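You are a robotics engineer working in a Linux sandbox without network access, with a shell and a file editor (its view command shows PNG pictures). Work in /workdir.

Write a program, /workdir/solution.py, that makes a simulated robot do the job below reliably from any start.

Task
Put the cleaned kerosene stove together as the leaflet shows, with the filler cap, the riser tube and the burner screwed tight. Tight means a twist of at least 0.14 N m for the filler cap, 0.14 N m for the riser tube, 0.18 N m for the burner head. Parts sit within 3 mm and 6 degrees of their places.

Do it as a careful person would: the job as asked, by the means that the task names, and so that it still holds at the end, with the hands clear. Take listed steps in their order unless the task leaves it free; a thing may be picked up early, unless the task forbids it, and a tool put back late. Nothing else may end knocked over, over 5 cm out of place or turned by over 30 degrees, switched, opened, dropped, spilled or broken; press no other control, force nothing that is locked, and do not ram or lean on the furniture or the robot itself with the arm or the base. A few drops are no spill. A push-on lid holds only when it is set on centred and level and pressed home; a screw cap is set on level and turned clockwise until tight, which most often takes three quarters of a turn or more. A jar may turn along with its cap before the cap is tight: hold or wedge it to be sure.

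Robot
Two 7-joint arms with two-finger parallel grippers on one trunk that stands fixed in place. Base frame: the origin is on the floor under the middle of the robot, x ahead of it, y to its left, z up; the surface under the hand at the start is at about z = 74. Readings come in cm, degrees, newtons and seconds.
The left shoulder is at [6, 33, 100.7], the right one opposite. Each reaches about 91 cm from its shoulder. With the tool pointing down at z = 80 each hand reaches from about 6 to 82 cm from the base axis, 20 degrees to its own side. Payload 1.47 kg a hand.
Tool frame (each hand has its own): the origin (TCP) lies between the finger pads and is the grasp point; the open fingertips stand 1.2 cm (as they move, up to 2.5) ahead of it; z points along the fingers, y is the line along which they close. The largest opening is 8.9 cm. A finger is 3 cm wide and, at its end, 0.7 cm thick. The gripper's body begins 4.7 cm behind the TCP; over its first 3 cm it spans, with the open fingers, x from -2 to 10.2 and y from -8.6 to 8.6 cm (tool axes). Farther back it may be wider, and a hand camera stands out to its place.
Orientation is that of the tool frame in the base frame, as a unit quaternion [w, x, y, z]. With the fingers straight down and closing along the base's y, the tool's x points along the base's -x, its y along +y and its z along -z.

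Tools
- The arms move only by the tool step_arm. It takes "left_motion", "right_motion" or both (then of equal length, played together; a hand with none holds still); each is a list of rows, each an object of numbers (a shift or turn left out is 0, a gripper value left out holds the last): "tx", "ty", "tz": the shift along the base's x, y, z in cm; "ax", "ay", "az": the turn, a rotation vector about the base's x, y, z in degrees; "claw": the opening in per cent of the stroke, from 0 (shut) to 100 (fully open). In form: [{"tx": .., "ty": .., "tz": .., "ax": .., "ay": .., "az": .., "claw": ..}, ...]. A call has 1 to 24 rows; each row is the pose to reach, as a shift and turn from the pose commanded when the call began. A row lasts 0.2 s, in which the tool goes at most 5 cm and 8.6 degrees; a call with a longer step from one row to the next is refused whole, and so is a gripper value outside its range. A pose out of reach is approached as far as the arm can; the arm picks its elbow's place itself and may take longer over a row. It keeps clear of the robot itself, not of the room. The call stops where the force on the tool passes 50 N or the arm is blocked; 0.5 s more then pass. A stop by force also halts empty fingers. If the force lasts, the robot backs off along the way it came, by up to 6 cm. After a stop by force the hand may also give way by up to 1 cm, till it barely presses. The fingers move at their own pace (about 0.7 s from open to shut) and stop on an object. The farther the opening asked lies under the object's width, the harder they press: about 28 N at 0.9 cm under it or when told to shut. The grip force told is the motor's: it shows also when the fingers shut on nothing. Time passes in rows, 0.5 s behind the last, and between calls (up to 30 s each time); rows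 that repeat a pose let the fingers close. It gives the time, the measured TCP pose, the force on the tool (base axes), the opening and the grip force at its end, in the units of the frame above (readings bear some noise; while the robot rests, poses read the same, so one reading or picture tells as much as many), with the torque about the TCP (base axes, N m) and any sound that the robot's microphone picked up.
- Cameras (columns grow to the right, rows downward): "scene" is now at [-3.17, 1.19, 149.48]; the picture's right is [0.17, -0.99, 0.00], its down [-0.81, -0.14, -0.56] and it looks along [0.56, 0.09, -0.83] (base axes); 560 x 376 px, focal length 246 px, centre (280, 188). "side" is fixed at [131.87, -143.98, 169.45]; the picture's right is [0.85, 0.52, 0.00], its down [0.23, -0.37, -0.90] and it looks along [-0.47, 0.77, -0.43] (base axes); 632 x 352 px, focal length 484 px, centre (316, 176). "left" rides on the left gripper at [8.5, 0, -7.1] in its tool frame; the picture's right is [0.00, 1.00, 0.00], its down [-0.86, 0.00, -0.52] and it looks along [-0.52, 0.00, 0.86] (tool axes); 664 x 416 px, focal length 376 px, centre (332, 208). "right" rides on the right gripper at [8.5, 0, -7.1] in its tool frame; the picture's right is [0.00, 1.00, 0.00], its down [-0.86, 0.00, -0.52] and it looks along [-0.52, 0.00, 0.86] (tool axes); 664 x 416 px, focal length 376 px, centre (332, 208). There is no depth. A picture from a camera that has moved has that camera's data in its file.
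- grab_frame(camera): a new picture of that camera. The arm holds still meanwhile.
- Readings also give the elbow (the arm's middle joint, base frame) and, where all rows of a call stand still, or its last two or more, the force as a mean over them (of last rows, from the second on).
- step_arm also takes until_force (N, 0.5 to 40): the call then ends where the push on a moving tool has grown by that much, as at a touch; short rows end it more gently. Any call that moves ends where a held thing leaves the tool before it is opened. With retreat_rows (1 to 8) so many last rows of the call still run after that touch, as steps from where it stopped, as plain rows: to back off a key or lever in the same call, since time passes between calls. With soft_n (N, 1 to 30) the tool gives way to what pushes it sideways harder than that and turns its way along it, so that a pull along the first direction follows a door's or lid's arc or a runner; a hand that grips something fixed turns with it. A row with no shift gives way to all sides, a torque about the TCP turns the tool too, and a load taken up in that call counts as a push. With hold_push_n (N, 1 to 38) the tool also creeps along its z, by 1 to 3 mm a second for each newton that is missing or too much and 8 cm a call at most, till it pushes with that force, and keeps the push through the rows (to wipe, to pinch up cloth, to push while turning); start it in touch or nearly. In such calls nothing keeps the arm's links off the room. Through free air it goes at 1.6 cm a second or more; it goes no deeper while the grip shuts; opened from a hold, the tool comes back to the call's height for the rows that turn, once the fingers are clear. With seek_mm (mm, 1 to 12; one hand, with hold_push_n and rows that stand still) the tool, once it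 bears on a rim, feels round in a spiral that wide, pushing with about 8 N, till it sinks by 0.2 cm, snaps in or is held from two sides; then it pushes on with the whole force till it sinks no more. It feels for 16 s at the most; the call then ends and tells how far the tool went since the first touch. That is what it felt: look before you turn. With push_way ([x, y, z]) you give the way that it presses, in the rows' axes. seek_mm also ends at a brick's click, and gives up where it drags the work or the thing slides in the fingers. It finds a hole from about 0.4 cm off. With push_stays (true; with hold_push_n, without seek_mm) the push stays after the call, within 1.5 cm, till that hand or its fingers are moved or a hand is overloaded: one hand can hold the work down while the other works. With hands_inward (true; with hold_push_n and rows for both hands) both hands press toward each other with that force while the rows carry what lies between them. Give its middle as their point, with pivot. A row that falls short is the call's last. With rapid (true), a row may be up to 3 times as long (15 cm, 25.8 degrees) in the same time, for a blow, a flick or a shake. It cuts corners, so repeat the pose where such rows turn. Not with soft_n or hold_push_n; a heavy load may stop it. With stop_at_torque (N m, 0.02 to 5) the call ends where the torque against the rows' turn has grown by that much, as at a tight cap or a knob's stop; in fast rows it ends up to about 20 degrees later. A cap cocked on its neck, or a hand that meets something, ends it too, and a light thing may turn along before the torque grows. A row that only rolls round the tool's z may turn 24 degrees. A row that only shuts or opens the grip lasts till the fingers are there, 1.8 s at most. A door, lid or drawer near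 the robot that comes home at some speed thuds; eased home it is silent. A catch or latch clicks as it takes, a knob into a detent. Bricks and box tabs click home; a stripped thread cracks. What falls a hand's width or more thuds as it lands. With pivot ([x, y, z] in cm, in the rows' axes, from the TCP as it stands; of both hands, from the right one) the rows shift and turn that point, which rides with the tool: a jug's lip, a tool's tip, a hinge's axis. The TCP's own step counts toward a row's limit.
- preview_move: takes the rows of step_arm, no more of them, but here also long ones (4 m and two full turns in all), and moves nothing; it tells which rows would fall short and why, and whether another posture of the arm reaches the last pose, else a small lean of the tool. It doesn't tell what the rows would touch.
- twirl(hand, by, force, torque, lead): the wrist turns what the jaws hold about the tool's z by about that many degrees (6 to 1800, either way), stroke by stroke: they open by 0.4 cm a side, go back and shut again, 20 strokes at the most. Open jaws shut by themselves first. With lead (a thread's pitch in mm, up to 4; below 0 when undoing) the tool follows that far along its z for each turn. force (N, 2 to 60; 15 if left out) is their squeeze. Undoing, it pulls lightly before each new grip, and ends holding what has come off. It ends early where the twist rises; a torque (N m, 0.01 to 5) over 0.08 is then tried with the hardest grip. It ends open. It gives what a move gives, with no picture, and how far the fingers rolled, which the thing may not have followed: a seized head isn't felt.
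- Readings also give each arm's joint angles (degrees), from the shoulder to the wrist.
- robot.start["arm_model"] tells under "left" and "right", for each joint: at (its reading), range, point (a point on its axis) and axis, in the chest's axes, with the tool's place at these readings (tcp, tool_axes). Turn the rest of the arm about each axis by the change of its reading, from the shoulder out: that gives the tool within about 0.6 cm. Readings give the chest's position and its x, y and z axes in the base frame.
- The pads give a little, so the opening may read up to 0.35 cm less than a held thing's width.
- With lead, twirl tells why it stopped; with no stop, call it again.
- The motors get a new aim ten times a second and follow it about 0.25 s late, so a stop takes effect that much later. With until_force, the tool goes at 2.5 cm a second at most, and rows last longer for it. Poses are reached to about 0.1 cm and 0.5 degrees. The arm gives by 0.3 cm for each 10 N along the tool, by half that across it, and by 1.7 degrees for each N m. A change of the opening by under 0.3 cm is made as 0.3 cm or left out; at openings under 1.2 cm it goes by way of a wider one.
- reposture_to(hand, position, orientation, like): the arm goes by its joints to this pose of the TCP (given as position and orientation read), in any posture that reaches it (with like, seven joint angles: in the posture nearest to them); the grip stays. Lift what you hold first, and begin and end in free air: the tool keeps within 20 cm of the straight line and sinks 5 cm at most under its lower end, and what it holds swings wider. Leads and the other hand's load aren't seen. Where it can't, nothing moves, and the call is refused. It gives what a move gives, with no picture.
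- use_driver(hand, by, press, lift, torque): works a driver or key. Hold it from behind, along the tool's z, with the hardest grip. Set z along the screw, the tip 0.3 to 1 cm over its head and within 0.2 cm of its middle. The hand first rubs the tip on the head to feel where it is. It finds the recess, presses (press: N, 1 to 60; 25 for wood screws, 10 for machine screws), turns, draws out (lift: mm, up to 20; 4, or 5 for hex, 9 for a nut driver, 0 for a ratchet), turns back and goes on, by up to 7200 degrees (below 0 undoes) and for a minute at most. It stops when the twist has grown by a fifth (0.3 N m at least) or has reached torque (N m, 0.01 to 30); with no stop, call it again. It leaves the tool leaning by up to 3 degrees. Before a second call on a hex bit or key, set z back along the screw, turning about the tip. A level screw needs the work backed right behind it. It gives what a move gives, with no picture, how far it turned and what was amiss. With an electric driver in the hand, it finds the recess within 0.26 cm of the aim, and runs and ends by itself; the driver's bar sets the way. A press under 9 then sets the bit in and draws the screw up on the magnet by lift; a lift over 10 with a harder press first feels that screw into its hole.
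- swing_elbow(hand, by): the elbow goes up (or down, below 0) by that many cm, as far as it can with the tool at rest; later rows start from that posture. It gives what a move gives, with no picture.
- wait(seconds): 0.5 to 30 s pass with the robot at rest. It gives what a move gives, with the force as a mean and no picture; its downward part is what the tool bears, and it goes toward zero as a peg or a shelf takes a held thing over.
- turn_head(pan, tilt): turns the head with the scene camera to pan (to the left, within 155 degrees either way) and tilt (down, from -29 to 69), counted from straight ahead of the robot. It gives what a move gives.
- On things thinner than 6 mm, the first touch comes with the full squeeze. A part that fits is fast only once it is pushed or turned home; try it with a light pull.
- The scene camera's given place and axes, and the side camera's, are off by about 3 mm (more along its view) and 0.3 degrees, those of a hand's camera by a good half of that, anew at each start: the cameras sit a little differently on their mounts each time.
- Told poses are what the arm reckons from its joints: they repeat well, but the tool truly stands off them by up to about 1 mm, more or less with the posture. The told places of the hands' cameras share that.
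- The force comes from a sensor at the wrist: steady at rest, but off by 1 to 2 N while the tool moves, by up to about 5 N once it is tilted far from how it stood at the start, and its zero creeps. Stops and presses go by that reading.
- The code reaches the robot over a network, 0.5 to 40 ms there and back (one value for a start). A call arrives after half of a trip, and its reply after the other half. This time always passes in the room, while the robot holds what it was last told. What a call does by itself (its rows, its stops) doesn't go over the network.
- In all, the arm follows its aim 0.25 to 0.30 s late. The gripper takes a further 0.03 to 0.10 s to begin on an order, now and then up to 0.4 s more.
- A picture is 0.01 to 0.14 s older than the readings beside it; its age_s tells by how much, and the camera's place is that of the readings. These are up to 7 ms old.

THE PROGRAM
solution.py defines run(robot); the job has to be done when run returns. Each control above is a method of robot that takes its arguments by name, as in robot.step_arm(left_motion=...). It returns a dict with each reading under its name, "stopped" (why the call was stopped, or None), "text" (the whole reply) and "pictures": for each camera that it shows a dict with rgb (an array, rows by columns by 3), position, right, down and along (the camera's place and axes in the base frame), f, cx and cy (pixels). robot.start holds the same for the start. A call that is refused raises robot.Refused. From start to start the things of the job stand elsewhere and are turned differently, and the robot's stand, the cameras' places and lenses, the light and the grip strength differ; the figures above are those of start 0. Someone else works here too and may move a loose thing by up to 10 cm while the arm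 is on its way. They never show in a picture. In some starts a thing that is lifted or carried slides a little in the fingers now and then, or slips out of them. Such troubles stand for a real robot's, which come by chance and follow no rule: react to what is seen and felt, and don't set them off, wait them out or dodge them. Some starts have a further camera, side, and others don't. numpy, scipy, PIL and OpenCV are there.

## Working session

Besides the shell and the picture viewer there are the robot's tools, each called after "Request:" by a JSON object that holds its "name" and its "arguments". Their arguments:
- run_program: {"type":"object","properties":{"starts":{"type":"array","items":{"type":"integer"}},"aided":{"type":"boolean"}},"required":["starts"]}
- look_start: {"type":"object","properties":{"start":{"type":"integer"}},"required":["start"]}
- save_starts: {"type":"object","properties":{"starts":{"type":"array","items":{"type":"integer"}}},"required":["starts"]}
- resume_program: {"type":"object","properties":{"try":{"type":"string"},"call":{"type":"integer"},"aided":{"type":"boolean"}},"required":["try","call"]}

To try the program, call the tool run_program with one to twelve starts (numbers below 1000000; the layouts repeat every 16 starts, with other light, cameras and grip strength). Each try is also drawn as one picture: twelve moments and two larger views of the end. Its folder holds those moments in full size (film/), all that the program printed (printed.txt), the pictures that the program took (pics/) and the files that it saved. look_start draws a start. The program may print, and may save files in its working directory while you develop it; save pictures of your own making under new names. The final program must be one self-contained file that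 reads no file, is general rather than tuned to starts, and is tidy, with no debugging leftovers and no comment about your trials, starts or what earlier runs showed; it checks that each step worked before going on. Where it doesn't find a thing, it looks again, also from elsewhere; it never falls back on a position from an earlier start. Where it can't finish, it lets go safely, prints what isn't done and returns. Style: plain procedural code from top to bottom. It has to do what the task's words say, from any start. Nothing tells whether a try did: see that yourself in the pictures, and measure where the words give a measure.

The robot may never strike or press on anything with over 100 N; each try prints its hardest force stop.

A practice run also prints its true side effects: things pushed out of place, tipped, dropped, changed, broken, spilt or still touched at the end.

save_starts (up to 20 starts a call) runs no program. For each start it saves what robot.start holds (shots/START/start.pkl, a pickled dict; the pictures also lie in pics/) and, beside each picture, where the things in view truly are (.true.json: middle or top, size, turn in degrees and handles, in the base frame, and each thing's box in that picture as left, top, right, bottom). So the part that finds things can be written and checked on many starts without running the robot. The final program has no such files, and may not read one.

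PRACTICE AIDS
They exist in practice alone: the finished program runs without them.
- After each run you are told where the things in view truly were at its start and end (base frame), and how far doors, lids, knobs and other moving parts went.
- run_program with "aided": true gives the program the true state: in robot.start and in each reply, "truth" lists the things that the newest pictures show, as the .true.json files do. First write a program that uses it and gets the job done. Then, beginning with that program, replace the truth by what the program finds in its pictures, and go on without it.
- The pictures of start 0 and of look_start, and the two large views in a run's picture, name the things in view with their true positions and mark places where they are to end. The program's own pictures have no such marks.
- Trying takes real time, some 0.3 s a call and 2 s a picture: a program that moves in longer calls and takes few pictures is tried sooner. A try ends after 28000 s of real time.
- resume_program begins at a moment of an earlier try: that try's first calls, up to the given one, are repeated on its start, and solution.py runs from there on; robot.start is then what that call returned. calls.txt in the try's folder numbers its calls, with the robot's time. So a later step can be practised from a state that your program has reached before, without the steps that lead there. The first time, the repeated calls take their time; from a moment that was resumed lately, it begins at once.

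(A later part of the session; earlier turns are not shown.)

Request:
{"name": "run_program", "arguments": {"starts": [198,199,200,201,202,203,204,205,206,207,208,209]}}

```text
start 198: the program ran to its end; ended at 1026 s after 540 calls; force stops 0; side effects: none; picture: runs/040_start198/film.png
truly, at the start (base frame, cm): stove tank middle [53.1, 14.4, 79.4], turned -79.0 degrees; spirit cup middle [37.9, -16.3, 75.4], turned -91.0 degrees; flame ring middle [55.8, -3.3, 75.5], turned 168.0 degrees; flame cap middle [45.4, -17.5, 75.9], turned -91.0 degrees; pump plunger middle [58.1, 41.0, 78.4], turned 169.0 degrees; stove leg middle [48.9, 34.4, 84.3], turned -85.0 degrees; stove leg middle [54.4, 34.9, 84.3], turned -85.0 degrees; stove leg middle [59.9, 35.3, 84.3], turned -85.0 degrees; pan ring middle [58.4, -16.8, 76.1], turned -91.0 degrees; filler cap middle [45.2, -25.5, 75.6], turned -91.0 degrees; riser tube middle [39.2, -22.7, 76.1], turned 105.0 degrees; burner head middle [36.7, -3.9, 77.2], turned -136.0 degrees; burner parts board middle [50.9, -16.6, 74.8], turned -91.0 degrees
truly, at the end (base frame, cm): stove tank middle [53.6, 14.7, 79.4], turned -78.0 degrees; spirit cup middle [53.6, 14.7, 86.4], turned -14.0 degrees; flame ring middle [53.6, 14.7, 90.5], turned -135.0 degrees; flame cap middle [53.5, 14.7, 91.4], turned -75.0 degrees; pump plunger middle [44.7, 12.9, 83.7], turned 67.0 degrees; stove leg middle [48.6, 20.3, 85.1], turned 132.0 degrees; stove leg middle [60.8, 16.2, 85.1], turned 11.0 degrees; stove leg middle [51.0, 7.6, 85.1], turned -108.0 degrees; pan ring middle [53.6, 14.7, 93.8], turned -55.0 degrees; filler cap middle [57.5, 10.2, 82.2], turned -49.0 degrees; riser tube middle [53.5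, 14.7, 84.8], turned -112.0 degrees; burner head middle [53.5, 14.7, 88.6], turned -120.0 degrees
The stove is put together.

start 199: the program ran to its end; ended at 697 s after 315 calls; force stops 0; side effects: none; picture: runs/040_start199/film.png
truly, at the start (base frame, cm): stove tank middle [58.4, 12.7, 79.4], turned 13.0 degrees; spirit cup middle [43.5, -15.0, 75.4], turned -90.0 degrees; flame ring middle [52.0, -7.5, 75.7], turned -90.0 degrees; flame cap middle [50.9, -18.4, 75.9], turned -28.0 degrees; pump plunger middle [59.7, 42.4, 78.4], turned 118.0 degrees; stove leg middle [48.2, 35.6, 84.3], turned -91.0 degrees; stove leg middle [53.7, 35.5, 84.3], turned -91.0 degrees; stove leg middle [59.2, 35.5, 84.3], turned -91.0 degrees; pan ring middle [64.0, -15.0, 76.1], turned -90.0 degrees; filler cap middle [52.1, -25.7, 75.6], turned -5.0 degrees; riser tube middle [47.0, -26.2, 76.1], turned -24.0 degrees; burner head middle [43.5, -6.5, 77.2], turned -90.0 degrees; burner parts board middle [56.5, -15.0, 74.8], turned -90.0 degrees; leg rack middle [56.7, 37.5, 75.9], turned -91.0 degrees
truly, at the end (base frame, cm): stove tank middle [58.0, 12.6, 79.4], turned 13.0 degrees; spirit cup middle [43.5, -15.0, 75.4], turned -90.0 degrees; flame ring middle [52.0, -7.5, 75.7], turned -90.0 degrees; flame cap middle [50.9, -18.4, 75.9], turned -28.0 degrees; pump plunger middle [69.2, 66.2, 75.1], turned 65.0 degrees; stove leg middle [48.2, 35.6, 84.3], turned -91.0 degrees; stove leg middle [53.7, 35.5, 84.3], turned -91.0 degrees; stove leg middle [59.2, 35.5, 84.3], turned -91.0 degrees; pan ring middle [64.0, -15.0, 76.1], turned -90.0 degrees; filler cap middle [62.4, 16.7, 82.2], turned -121.0 degrees; riser tube middle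 [47.3, -26.5, 76.2], turned -36.0 degrees; burner head middle [43.5, -6.5, 77.2], turned -90.0 degrees
Trouble: the pump plunger slipped out of the fingers.
Trouble: the pump plunger was not found.
Trouble: the pump plunger was not found.
Trouble: the pump plunger was not found.
Trouble: the pump plunger was not found.
Trouble: the pump plunger was not found.
Trouble: the pump plunger was not found.
Not done: pump plunger, riser tube, spirit cup, burner head, flame ring, flame cap, first leg, second leg, third leg, pan ring.

start 200: the program ran to its end; ended at 964 s after 530 calls; force stops 0; side effects: none; picture: runs/040_start200/film.png
truly, at the start (base frame, cm): stove tank middle [47.5, 14.3, 79.4], turned -102.0 degrees; spirit cup middle [32.5, -16.0, 75.4], turned 77.0 degrees; flame ring middle [42.0, -7.5, 75.7], turned -90.0 degrees; flame cap middle [39.1, -17.5, 75.9], turned 88.0 degrees; pump plunger middle [57.4, 48.2, 77.6], turned -157.0 degrees; stove leg middle [40.1, 34.9, 84.3], turned -91.0 degrees; stove leg middle [45.6, 34.7, 84.3], turned -91.0 degrees; stove leg middle [51.1, 34.6, 84.3], turned -91.0 degrees; pan ring middle [54.0, -15.0, 76.1], turned -90.0 degrees; filler cap middle [40.2, -22.9, 75.6], turned -123.0 degrees; riser tube middle [33.5, -23.5, 77.1], turned -90.0 degrees; burner head middle [30.6, -6.6, 77.2], turned 73.0 degrees; burner parts board middle [46.5, -15.0, 74.8], turned -90.0 degrees; leg rack middle [48.7, 36.7, 75.9], turned -91.0 degrees
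truly, at the end (base frame, cm): stove tank middle [47.7, 14.1, 79.4], turned -102.0 degrees; spirit cup middle [47.6, 14.1, 86.4], turned 103.0 degrees; flame ring middle [47.7, 14.1, 90.5], turned -49.0 degrees; flame cap middle [47.6, 14.2, 91.4], turned 133.0 degrees; pump plunger middle [38.8, 16.1, 83.7], turned 101.0 degrees; stove leg middle [45.4, 21.3, 85.1], turned 107.0 degrees; stove leg middle [54.9, 12.5, 85.1], turned -12.0 degrees; stove leg middle [42.5, 8.6, 85.1], turned -132.0 degrees; pan ring middle [47.7, 14.1, 93.8], turned -64.0 degrees; filler cap middle [49.4, 8.4, 82.2], turned -96.0 degrees; riser tube middle [47.6, 14.2, 84.8], turned -98.0 degrees; burner head middle [47.6, 14.2, 88.6], turned 86.0 degrees
Trouble: the riser tube is no longer where it was seen.
The stove is put together.

start 201: the program ran to its end; ended at 1297 s after 648 calls; force stops 0; side effects: none; picture: runs/040_start201/film.png
truly, at the start (base frame, cm): stove tank middle [42.3, 12.6, 79.4], turned 177.0 degrees; spirit cup middle [27.6, -13.3, 75.4], turned -93.0 degrees; flame ring middle [35.2, -5.2, 75.7], turned 84.0 degrees; flame cap middle [31.3, -25.5, 75.9], turned 70.0 degrees; pump plunger middle [52.1, 48.1, 75.3], turned 179.0 degrees; stove leg middle [39.9, 34.1, 84.3], turned -89.0 degrees; stove leg middle [45.4, 34.3, 84.3], turned -89.0 degrees; stove leg middle [50.9, 34.4, 84.3], turned -89.0 degrees; pan ring middle [48.0, -14.5, 76.1], turned -93.0 degrees; filler cap middle [34.8, -19.9, 75.6], turned 126.0 degrees; riser tube middle [29.5, -19.7, 76.2], turned -83.0 degrees; burner head middle [26.1, -1.4, 77.2], turned -159.0 degrees; burner parts board middle [40.5, -14.0, 74.8], turned -93.0 degrees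; leg rack middle [48.3, 36.4, 75.9], turned -89.0 degrees; stove leaflet middle [74.1, -19.4, 87.3], turned -102.0 degrees; yellow school t-shirt middle [72.9, 27.0, 77.5], its own corners (two of the hem, then the upper outer ends) [[64.8, 27.5, 74.2], [72.4, 29.3, 74.1], [74.5, 17.2, 74.1], [66.8, 34.3, 74.3]], the middle of its top edge [82.1, 21.7, 74.2], 17% lying open
truly, at the end (base frame, cm): stove tank middle [42.3, 12.7, 79.4], turned 176.0 degrees; spirit cup middle [42.2, 12.8, 86.4], turned -79.0 degrees; flame ring middle [42.3, 12.7, 90.5], turned 117.0 degrees; flame cap middle [42.3, 12.8, 91.4], turned 167.0 degrees; pump plunger middle [43.0, 21.7, 83.7], turned -144.0 degrees; stove leg middle [49.0, 15.9, 85.1], turned 26.0 degrees; stove leg middle [41.8, 5.3, 85.1], turned -94.0 degrees; stove leg middle [36.2, 17.1, 85.1], turned 146.0 degrees; pan ring middle [42.3, 12.8, 93.8], turned -53.0 degrees; filler cap middle [36.8, 10.2, 82.2], turned 144.0 degrees; riser tube middle [42.3, 12.8, 84.8], turned -100.0 degrees; burner head middle [42.3, 12.8, 88.6], turned -138.0 degrees
Trouble: the riser tube slipped out of the fingers.
Trouble: the flame cap slipped out of the fingers.
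The stove is put together.

start 202: the program ran to its end; ended at 1031 s after 523 calls; force stops 0; side effects: none; picture: runs/040_start202/film.png
truly, at the start (base frame, cm): stove tank middle [53.4, 9.7, 79.4], turned 0.0 degrees; spirit cup middle [38.5, -20.0, 75.4], turned -90.0 degrees; flame ring middle [48.6, -6.4, 75.5], turned -173.0 degrees; flame cap middle [46.0, -21.0, 75.9], turned -90.0 degrees; pump plunger middle [61.7, 45.0, 77.6], turned -49.0 degrees; stove leg middle [43.5, 29.1, 84.3], turned -89.0 degrees; stove leg middle [49.0, 29.3, 84.3], turned -89.0 degrees; stove leg middle [54.5, 29.4, 84.3], turned -89.0 degrees; pan ring middle [59.0, -20.0, 76.1], turned -90.0 degrees; filler cap middle [43.1, -32.0, 75.6], turned 89.0 degrees; riser tube middle [39.2, -26.1, 76.1], turned 32.0 degrees; burner head middle [36.3, -10.2, 77.2], turned 79.0 degrees; burner parts board middle [51.5, -20.0, 74.8], turned -90.0 degrees; leg rack middle [51.9, 31.3, 75.9], turned -89.0 degrees
truly, at the end (base frame, cm): stove tank middle [53.4, 9.6, 79.4], turned -1.0 degrees; spirit cup middle [53.4, 9.5, 86.4], turned -64.0 degrees; flame ring middle [53.4, 9.5, 90.5], turned -138.0 degrees; flame cap middle [53.3, 9.5, 91.4], turned -59.0 degrees; pump plunger middle [53.3, 0.5, 83.7], turned -106.0 degrees; stove leg middle [47.0, 5.8, 85.1], turned -151.0 degrees; stove leg middle [53.3, 17.1, 85.1], turned 89.0 degrees; stove leg middle [59.7, 5.6, 85.1], turned -31.0 degrees; pan ring middle [53.4, 9.6, 93.8], turned -84.0 degrees; filler cap middle [58.6, 12.5, 82.2], turned 133.0 degrees; riser tube middle [53.4, 9.5, 84.8], turned -158.0 degrees; burner head middle [53.4, 9.5, 88.6], turned 103.0 degrees
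The stove is put together.

start 203: the program ran to its end; ended at 1031 s after 539 calls; force stops 0; side effects: none; picture: runs/040_start203/film.png
truly, at the start (base frame, cm): stove tank middle [34.9, 11.3, 79.4], turned -89.0 degrees; spirit cup middle [26.6, -22.5, 75.4], turned -13.0 degrees; flame ring middle [37.0, -12.5, 75.7], turned -90.0 degrees; flame cap middle [35.2, -22.6, 75.9], turned -49.0 degrees; pump plunger middle [57.6, 41.0, 75.1], turned -80.0 degrees; stove leg middle [33.8, 30.2, 84.3], turned -86.0 degrees; stove leg middle [39.3, 30.6, 84.3], turned -86.0 degrees; stove leg middle [44.8, 30.9, 84.3], turned -86.0 degrees; pan ring middle [49.0, -20.0, 76.1], turned -90.0 degrees; filler cap middle [36.0, -31.1, 75.6], turned 150.0 degrees; riser tube middle [29.3, -29.2, 76.1], turned 29.0 degrees; burner head middle [45.0, -4.3, 76.1], turned -132.0 degrees; burner parts board middle [41.5, -20.0, 74.8], turned -90.0 degrees; leg rack middle [42.2, 32.8, 75.9], turned -86.0 degrees; stove leaflet middle [73.0, -24.0, 87.3], turned -102.0 degrees; yellow school t-shirt middle [72.9, 22.0, 77.5], its own corners (two of the hem, then the upper outer ends) [[64.8, 22.5, 74.2], [72.4, 24.3, 74.1], [74.5, 12.2, 74.1], [66.8, 29.3, 74.3]], the middle of its top edge [82.1, 16.7, 74.2], 17% lying open
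truly, at the end (base frame, cm): stove tank middle [34.9, 11.3, 79.4], turned -88.0 degrees; spirit cup middle [34.9, 11.2, 86.4], turned 11.0 degrees; flame ring middle [34.9, 11.2, 90.5], turned -71.0 degrees; flame cap middle [34.8, 11.2, 91.4], turned -16.0 degrees; pump plunger middle [25.8, 11.0, 83.7], turned 151.0 degrees; stove leg middle [30.7, 17.6, 85.1], turned 121.0 degrees; stove leg middle [42.3, 11.6, 85.1], turned 2.0 degrees; stove leg middle [31.3, 4.7, 85.1], turned -118.0 degrees; pan ring middle [34.8, 11.2, 93.8], turned -84.0 degrees; burner head middle [34.8, 11.3, 88.6], turned -163.0 degrees
The stove is put together.

start 204: the program ran to its end; ended at 1186 s after 635 calls; force stops 0; side effects: none; picture: runs/040_start204/film.png
truly, at the start (base frame, cm): stove tank middle [44.9, 11.2, 79.4], turned -6.0 degrees; spirit cup middle [38.5, -15.0, 75.4], turned -90.0 degrees; flame ring middle [64.6, -1.3, 75.4], turned 172.0 degrees; flame cap middle [45.6, -15.0, 75.9], turned 154.0 degrees; pump plunger middle [64.4, 49.3, 77.6], turned -57.0 degrees; stove leg middle [44.6, 32.1, 84.3], turned -86.0 degrees; stove leg middle [50.1, 32.5, 84.3], turned -86.0 degrees; stove leg middle [55.5, 32.9, 84.3], turned -86.0 degrees; pan ring middle [59.0, -15.0, 76.1], turned -90.0 degrees; filler cap middle [46.0, -24.0, 75.6], turned -90.0 degrees; riser tube middle [38.5, -23.5, 77.1], turned -90.0 degrees; burner head middle [36.8, -6.9, 77.2], turned -109.0 degrees; burner parts board middle [51.5, -15.0, 74.8], turned -90.0 degrees; leg rack middle [52.9, 34.8, 75.9], turned -86.0 degrees
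truly, at the end (base frame, cm): stove tank middle [44.9, 11.2, 79.4], turned -8.0 degrees; spirit cup middle [44.9, 11.0, 86.4], turned -33.0 degrees; flame ring middle [44.9, 11.0, 90.5], turned 160.0 degrees; flame cap middle [44.9, 11.1, 91.4], turned -176.0 degrees; pump plunger middle [43.7, 2.2, 83.7], turned -167.0 degrees; stove leg middle [38.1, 8.2, 85.1], turned -158.0 degrees; stove leg middle [45.8, 18.5, 85.1], turned 82.0 degrees; stove leg middle [50.7, 6.5, 85.1], turned -38.0 degrees; pan ring middle [44.9, 11.1, 93.8], turned -79.0 degrees; filler cap middle [50.4, 13.4, 82.2], turned -55.0 degrees; burner head middle [44.9, 11.1, 88.6], turned -118.0 degrees
Trouble: the flame ring slipped out of the fingers.
Trouble: the pan ring slipped out of the fingers.
The stove is put together.

start 205: the program ran to its end; ended at 1116 s after 586 calls; force stops 0; side effects: none; picture: runs/040_start205/film.png
truly, at the start (base frame, cm): stove tank middle [45.1, 1.4, 79.4], turned -90.0 degrees; spirit cup middle [27.3, -24.1, 75.4], turned -91.0 degrees; flame ring middle [36.0, -16.8, 75.7], turned -91.0 degrees; flame cap middle [34.8, -25.2, 75.9], turned -91.0 degrees; pump plunger middle [36.9, 33.5, 78.4], turned 85.0 degrees; stove leg middle [30.9, 25.9, 84.3], turned -106.0 degrees; stove leg middle [36.2, 24.4, 84.3], turned -106.0 degrees; stove leg middle [41.4, 22.8, 84.3], turned -106.0 degrees; pan ring middle [47.8, -24.5, 76.1], turned -91.0 degrees; filler cap middle [33.4, -31.3, 75.6], turned -156.0 degrees; riser tube middle [27.2, -32.6, 77.1], turned -91.0 degrees; burner head middle [30.4, -3.6, 76.5], turned -106.0 degrees; leg rack middle [39.6, 25.5, 75.9], turned -106.0 degrees; burner parts board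 middle [40.3, -24.4, 74.8], turned -91.0 degrees
truly, at the end (base frame, cm): stove tank middle [45.2, 1.5, 79.4], turned -92.0 degrees; spirit cup middle [45.3, 1.5, 86.4], turned -66.0 degrees; flame ring middle [45.3, 1.5, 90.5], turned -85.0 degrees; flame cap middle [45.2, 1.5, 91.4], turned -53.0 degrees; pump plunger middle [36.2, 1.8, 83.7], turned 35.0 degrees; stove leg middle [41.6, 8.0, 85.1], turned 118.0 degrees; stove leg middle [52.7, 1.4, 85.1], turned -2.0 degrees; stove leg middle [41.3, -4.9, 85.1], turned -122.0 degrees; pan ring middle [45.3, 1.3, 93.8], turned -101.0 degrees; filler cap middle [48.0, -3.8, 82.2], turned -155.0 degrees; riser tube middle [45.2, 1.5, 84.8], turned -107.0 degrees; burner head middle [45.2, 1.5, 88.6], turned -148.0 degrees
Trouble: the third leg did not go in.
The stove is put together.

start 206: the program ran to its end; ended at 1943 s after 868 calls; force stops 0; side effects: none; picture: runs/040_start206/film.png
truly, at the start (base frame, cm): stove tank middle [35.6, 13.9, 79.4], turned 3.0 degrees; spirit cup middle [25.2, -15.2, 75.4], turned 155.0 degrees; flame ring middle [44.0, -1.5, 75.5], turned 2.0 degrees; flame cap middle [36.0, -16.0, 75.9], turned -90.0 degrees; pump plunger middle [40.0, 39.1, 78.4], turned -175.0 degrees; stove leg middle [37.9, 33.4, 84.3], turned -87.0 degrees; stove leg middle [43.4, 33.8, 84.3], turned -87.0 degrees; stove leg middle [48.9, 34.1, 84.3], turned -87.0 degrees; pan ring middle [49.0, -15.0, 76.1], turned -90.0 degrees; filler cap middle [34.3, -22.2, 75.6], turned 71.0 degrees; riser tube middle [30.4, -28.4, 75.6], turned -50.0 degrees; burner head middle [33.4, -2.8, 77.2], turned -127.0 degrees; burner parts board middle [41.5, -15.0,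 74.8], turned -90.0 degrees; leg rack middle [46.3, 36.0, 75.9], turned -87.0 degrees; stove leaflet middle [73.5, -16.9, 87.3], turned -103.0 degrees
truly, at the end (base frame, cm): stove tank middle [35.7, 13.9, 79.4], turned 2.0 degrees; spirit cup middle [35.7, 13.8, 86.4], turned -177.0 degrees; flame ring middle [35.7, 13.8, 90.5], turned 82.0 degrees; flame cap middle [35.7, 13.8, 91.4], turned -54.0 degrees; pump plunger middle [35.9, 4.9, 83.7], turned 147.0 degrees; stove leg middle [29.3, 9.8, 85.2], turned -148.0 degrees; stove leg middle [40.6, 21.4, 79.1], turned 174.0 degrees; stove leg middle [42.3, 10.2, 85.1], turned -28.0 degrees; pan ring middle [49.0, -15.0, 76.1], turned -90.0 degrees; filler cap middle [40.8, 17.0, 82.2], turned 118.0 degrees; riser tube middle [35.7, 13.9, 84.8], turned -168.0 degrees; burner head middle [35.7, 13.9, 88.6], turned -93.0 degrees
Trouble: the filler cap is no longer where it was seen.
Trouble: the second leg slipped out of the fingers.
Trouble: the second leg was not found.
Trouble: the second leg was not found.
Trouble: the second leg was not found.
Trouble: the second leg was not found.
Trouble: the second leg was not found.
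Trouble: the second leg was not found.
Trouble: the second leg was not found.
Trouble: the second leg was not found.
Trouble: the second leg was not found.
Trouble: the second leg was not found.
Trouble: the second leg was not found.
Trouble: the second leg was not found.
Trouble: the second leg was not found.
Not done: second leg, pan ring.

start 207: the program ran to its end; ended at 1222 s after 606 calls; force stops 0; side effects: none; picture: runs/040_start207/film.png
truly, at the start (base frame, cm): stove tank middle [50.4, 4.8, 79.4], turned 78.0 degrees; spirit cup middle [38.5, -25.0, 75.4], turned -90.0 degrees; flame ring middle [62.2, -11.5, 75.5], turned 12.0 degrees; flame cap middle [46.0, -26.0, 75.9], turned -90.0 degrees; pump plunger middle [61.0, 39.2, 77.6], turned -157.0 degrees; stove leg middle [45.3, 24.5, 84.3], turned -90.0 degrees; stove leg middle [50.8, 24.5, 84.3], turned -90.0 degrees; stove leg middle [56.3, 24.6, 84.3], turned -90.0 degrees; pan ring middle [59.0, -25.0, 76.1], turned -90.0 degrees; filler cap middle [44.4, -30.9, 75.6], turned -89.0 degrees; riser tube middle [41.1, -39.4, 75.3], turned -40.0 degrees; burner head middle [33.8, -10.2, 76.1], turned 128.0 degrees; leg rack middle [53.8, 26.6, 75.9], turned -90.0 degrees; burner parts board middle [51.5, -25.0, 74.8], turned -90.0 degrees
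truly, at the end (base frame, cm): stove tank middle [50.1, 4.8, 79.4], turned 78.0 degrees; spirit cup middle [50.2, 4.9, 86.4], turned -80.0 degrees; flame ring middle [50.2, 4.7, 90.5], turned 51.0 degrees; flame cap middle [50.2, 4.8, 91.4], turned 118.0 degrees; pump plunger middle [59.0, 3.0, 83.7], turned -108.0 degrees; stove leg middle [52.6, -2.3, 85.1], turned -72.0 degrees; stove leg middle [42.8, 6.3, 85.1], turned 168.0 degrees; stove leg middle [55.1, 10.4, 85.1], turned 48.0 degrees; pan ring middle [50.2, 4.8, 93.8], turned -60.0 degrees; filler cap middle [48.3, 10.5, 82.2], turned -14.0 degrees; riser tube middle [50.2, 4.8, 84.8], turned -19.0 degrees; burner head middle [50.2, 4.8, 88.6], turned 122.0 degrees
Trouble: the filler cap is no longer where it was seen.
Trouble: the flame cap slipped out of the fingers.
The stove is put together.

start 208: the program ran to its end; ended at 1069 s after 537 calls; force stops 0; side effects: none; picture: runs/040_start208/film.png
truly, at the start (base frame, cm): stove tank middle [49.3, 11.9, 79.4], turned 89.0 degrees; spirit cup middle [32.8, -14.8, 75.4], turned -91.0 degrees; flame ring middle [41.4, -7.4, 75.7], turned -91.0 degrees; flame cap middle [40.3, -15.9, 75.9], turned -91.0 degrees; pump plunger middle [60.0, 46.7, 77.6], turned -107.0 degrees; stove leg middle [35.8, 32.6, 84.3], turned -85.0 degrees; stove leg middle [41.3, 33.0, 84.3], turned -85.0 degrees; stove leg middle [46.8, 33.5, 84.3], turned -85.0 degrees; pan ring middle [53.3, -15.1, 76.1], turned -91.0 degrees; filler cap middle [38.5, -20.6, 75.6], turned -174.0 degrees; riser tube middle [32.1, -26.6, 76.1], turned 3.0 degrees; burner head middle [32.9, -6.3, 77.2], turned -91.0 degrees; leg rack middle [44.1,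 35.3, 75.9], turned -85.0 degrees; burner parts board middle [45.8, -15.0, 74.8], turned -91.0 degrees
truly, at the end (base frame, cm): stove tank middle [48.6, 11.5, 79.4], turned 87.0 degrees; spirit cup middle [48.6, 11.5, 86.4], turned -16.0 degrees; flame ring middle [48.7, 11.4, 90.5], turned -66.0 degrees; flame cap middle [48.6, 11.4, 91.4], turned -83.0 degrees; pump plunger middle [57.6, 10.9, 83.7], turned -40.0 degrees; stove leg middle [51.9, 4.8, 85.1], turned -63.0 degrees; stove leg middle [41.1, 11.8, 85.1], turned 176.0 degrees; stove leg middle [52.9, 17.7, 85.1], turned 56.0 degrees; pan ring middle [48.6, 11.3, 93.8], turned -69.0 degrees; filler cap middle [45.9, 16.8, 82.2], turned -117.0 degrees; riser tube middle [48.6, 11.5, 84.8], turned -78.0 degrees; burner head middle [48.6, 11.5, 88.6], turned -77.0 degrees
The stove is put together.

start 209: the program ran to its end; ended at 1444 s after 680 calls; force stops 0; side effects: none; picture: runs/040_start209/film.png
truly, at the start (base frame, cm): stove tank middle [43.2, 1.7, 79.4], turned 2.0 degrees; spirit cup middle [34.4, -26.3, 75.4], turned -64.0 degrees; flame ring middle [42.0, -17.5, 75.7], turned -90.0 degrees; flame cap middle [41.0, -26.0, 75.9], turned -90.0 degrees; pump plunger middle [32.7, 32.9, 77.6], turned -111.0 degrees; stove leg middle [44.6, 23.9, 84.3], turned -76.0 degrees; stove leg middle [50.0, 25.2, 84.3], turned -76.0 degrees; stove leg middle [55.3, 26.5, 84.3], turned -76.0 degrees; pan ring middle [54.0, -25.0, 76.1], turned -90.0 degrees; filler cap middle [41.0, -34.0, 75.6], turned -90.0 degrees; riser tube middle [34.2, -42.7, 75.2], turned 67.0 degrees; burner head middle [33.4, -14.2, 77.2], turned 45.0 degrees; burner parts board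 middle [46.5, -25.0, 74.8], turned -90.0 degrees; leg rack middle [52.4, 27.9, 75.9], turned -76.0 degrees; yellow school t-shirt middle [77.9, 17.0, 77.5], its own corners (two of the hem, then the upper outer ends) [[69.8, 17.5, 74.2], [77.4, 19.3, 74.1], [79.5, 7.2, 74.1], [71.8, 24.3, 74.3]], the middle of its top edge [87.1, 11.7, 74.2], 17% lying open
truly, at the end (base frame, cm): stove tank middle [43.1, 1.9, 79.4], turned 2.0 degrees; spirit cup middle [43.2, 1.9, 86.4], turned -54.0 degrees; flame ring middle [43.2, 1.8, 90.5], turned 14.0 degrees; flame cap middle [43.1, 1.8, 91.4], turned -12.0 degrees; pump plunger middle [43.5, -7.2, 83.7], turned 107.0 degrees; stove leg middle [36.9, -2.2, 85.1], turned -148.0 degrees; stove leg middle [42.8, 9.4, 85.1], turned 92.0 degrees; stove leg middle [49.8, -1.6, 85.1], turned -28.0 degrees; pan ring middle [43.2, 1.8, 93.8], turned -65.0 degrees; filler cap middle [48.2, 5.0, 82.2], turned -46.0 degrees; riser tube middle [43.1, 1.8, 84.8], turned -21.0 degrees; burner head middle [43.1, 1.8, 88.6], turned 13.0 degrees
Trouble: the spirit cup slipped out of the fingers.
Trouble: the flame cap slipped out of the fingers.
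Trouble: the second leg slipped out of the fingers.
The stove is put together.
```

```bash
cd /workdir
export OMP_NUM_THREADS=1; grep -n -E "TROUBLE|look|guess" runs/040_start206/log.txt | grep -A75 "second leg slipped" | cut -c1-150 | head -90; grep -B8 -A3 "second leg slipped" runs/040_start206/log.txt | cut -c1-200
```

```text
639:TROUBLE the second leg slipped out of the fingers
642:471 look left
644:473 look left
646:475 look left
649:478 look left
652:481 look left
655:484 look left
659:488 look right
662:491 look right
665:494 look right
668:497 look right
669:   guess True [45.35 34.56 74.94] [-0.99 -0.06  0.15] 0.09 0.1 0.21
670:   guess True [39.63 31.07 75.41] [-0.02  0.96  0.28] 0.13 0.16 0.22
671:   guess True [40.39 30.23 75.25] [0.02 0.96 0.28] 0.11 0.15 0.21
672:   guess True [39.35 31.33 76.62] [-0.03  1.    0.01] 0.11 0.16 0.24
673:   guess True [40.32 31.53 74.52] [0.02 0.98 0.22] 0.11 0.09 0.15
674:   guess False [18.34 35.34 74.1 ] [0.01 1.   0.02] 0.14 0.13 0.09
675:   guess False [18.45 32.39 74.97] [-0.  1. -0.] 0.15 0.12 0.08
676:   guess False [21.32 37.08 76.24] [-0.04  1.   -0.07] 0.15 0.11 0.07
677:   guess False [18.45 34.06 74.43] [0.02 1.   0.04] 0.11 0.14 0.09
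678:   guess False [21.73 39.28 76.47] [-0.04 -1.   -0.01] 0.14 0.0 0.0
679:   guess False [22.1  39.69 77.33] [-0.03  1.   -0.05] 0.16 0.0 0.0
680:   guess False [18.67 32.62 75.66] [-0.  1. -0.] 0.18 0.12 0.08
681:   guess False [18.47 35.82 75.25] [-0.    1.   -0.01] 0.22 0.13 0.09
682:TROUBLE the second leg was not found
685:500 look left
687:502 look left
689:504 look left
692:507 look left
695:510 look left
698:513 look left
701:516 look right
704:519 look right
707:522 look right
710:525 look right
711:   guess True [45.86 34.51 74.87] [-0.99 -0.06  0.13] 0.11 0.09 0.18
712:   guess True [39.65 30.37 75.11] [-0.03  0.96  0.26] 0.12 0.15 0.21
713:   guess True [39.49 31.08 76.83] [ 0.06 -1.   -0.03] 0.13 0.12 0.19
714:   guess True [46.75 34.54 74.77] [-0.99 -0.06  0.13] 0.1 0.07 0.16
715:   guess True [40.35 31.95 74.99] [0.02 0.97 0.24] 0.1 0.1 0.14
716:   guess False [20.87 16.54 91.06] [-0.9  -0.06 -0.44] 0.15 0.0 0.0
717:   guess False [20.4  13.31 92.37] [-0.9  -0.01 -0.44] 0.15 0.0 0.0
718:   guess False [20.7  15.14 93.42] [-0.9   0.05 -0.43] 0.16 0.0 0.0
719:   guess False [20.41 16.85 92.28] [-0.9   0.04 -0.42] 0.15 0.0 0.0
720:   guess False [20.72 13.73 91.24] [-0.9  -0.02 -0.44] 0.23 0.0 0.0
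721:   guess False [21.69 16.4  90.96] [-0.9   0.05 -0.44] 0.13 -0.0 -0.0
722:   guess False [22.03 13.34 93.02] [-0.91 -0.04 -0.42] 0.13 0.0 0.0
723:   guess False [22.64 16.87 92.19] [-0.89 -0.08 -0.44] 0.18 -0.0 -0.0
724:TROUBLE the second leg was not found
727:528 look left
729:530 look left
731:532 look left
734:535 look left
737:538 look left
740:541 look left
743:544 look right
746:547 look right
749:550 look right
752:553 look right
753:   guess True [40.42 30.5  74.25] [0.02 0.98 0.2 ] 0.11 0.15 0.2
754:   guess True [39.76 31.27 75.24] [-0.02  0.96  0.27] 0.11 0.15 0.22
755:   guess True [45.25 34.47 74.95] [-0.99 -0.06  0.13] 0.1 0.11 0.2
756:   guess True [40.34 32.1  74.46] [0.04 0.97 0.23] 0.1 0.13 0.18
757:   guess True [46.11 34.47 74.78] [-0.99 -0.06  0.13] 0.09 0.08 0.17
758:   guess False [34.94 47.48 93.48] [-0.03  0.96 -0.27] 0.1 -0.01 -0.01
759:   guess False [37.56 48.   97.21] [-0.05  0.95 -0.3 ] 0.08 -0.01 -0.01
760:   guess False [38.25 48.24 97.12] [ 0.09  0.97 -0.23] 0.08 -0.01 -0.01
761:   guess False [38.5  47.87 96.97] [-0.03 -0.97  0.26] 0.09 -0.01 -0.01
762:   guess False [35.79 44.14 94.91] [ 0.07  0.97 -0.25] 0.11 -0.01 -0.01
763:   guess False [39.02 47.48 95.82] [ 0.04  0.97 -0.25] 0.13 -0.0 -0.0
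764:   guess False [36.76 46.85 94.02] [ 0.1   0.96 -0.27] 0.09 -0.01 -0.01
765:   guess False [36.21 47.6  94.85] [ 0.14  0.96 -0.23] 0.08 -0.01 -0.01
766:TROUBLE the second leg was not found
769:556 look left
771:558 look left
773:560 look left
463 step l  p[43.54 32.25 94.24] f[-0.4  0.1  0.4] m[ 0.   -0.07  0.01] g2.49/0 
464 step l {'until_force': 4} p[43.51 32.1  90.75] f[-0.3 -0.1  0.3] m[ 0.03 -0.05  0.01] g2.49/0 
465 step l  p[43.49 32.22 90.76] f[-0.2  0.   0.2] m[ 0.01 -0.04  0.01] g0.48/27 
took second leg True 0.48 0.48 [ 0.06 -0.03  0.  ]
466 step l  p[43.49 32.35 96.78] f[-0.2  0.  -0.5] m[ 0.01 -0.04  0.  ] g0.48/26 
467 step l  p[43.48 32.33 99.83] f[-0.4 -0.1 -0.6] m[ 0.02 -0.05  0.  ] g0.48/27 
468 repo l  p[ 36.36  23.89 102.96] f[-0.4 -0.4  0.2] m[ 0.06 -0.05  0.  ] g0.00/22 stopped (left hand): the held thing left the tool; the commanded pose is now the measured 
     TEXT ['heard: thud', 'stopped (left hand): the held thing left the tool; the commanded pose is now the measured one']
TROUBLE the second leg slipped out of the fingers
469 repo l  p[ 49.21  22.4  105.04] f[-0.5 -0.4 -0.3] m[ 0.06 -0.08 -0.02] g0.00/23 
470 step l  p[ 49.2   22.39 105.09] f[-0.1 -0.3  0.2] m[ 0.06 -0.03 -0.01] g8.88/0 
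471 look left
```

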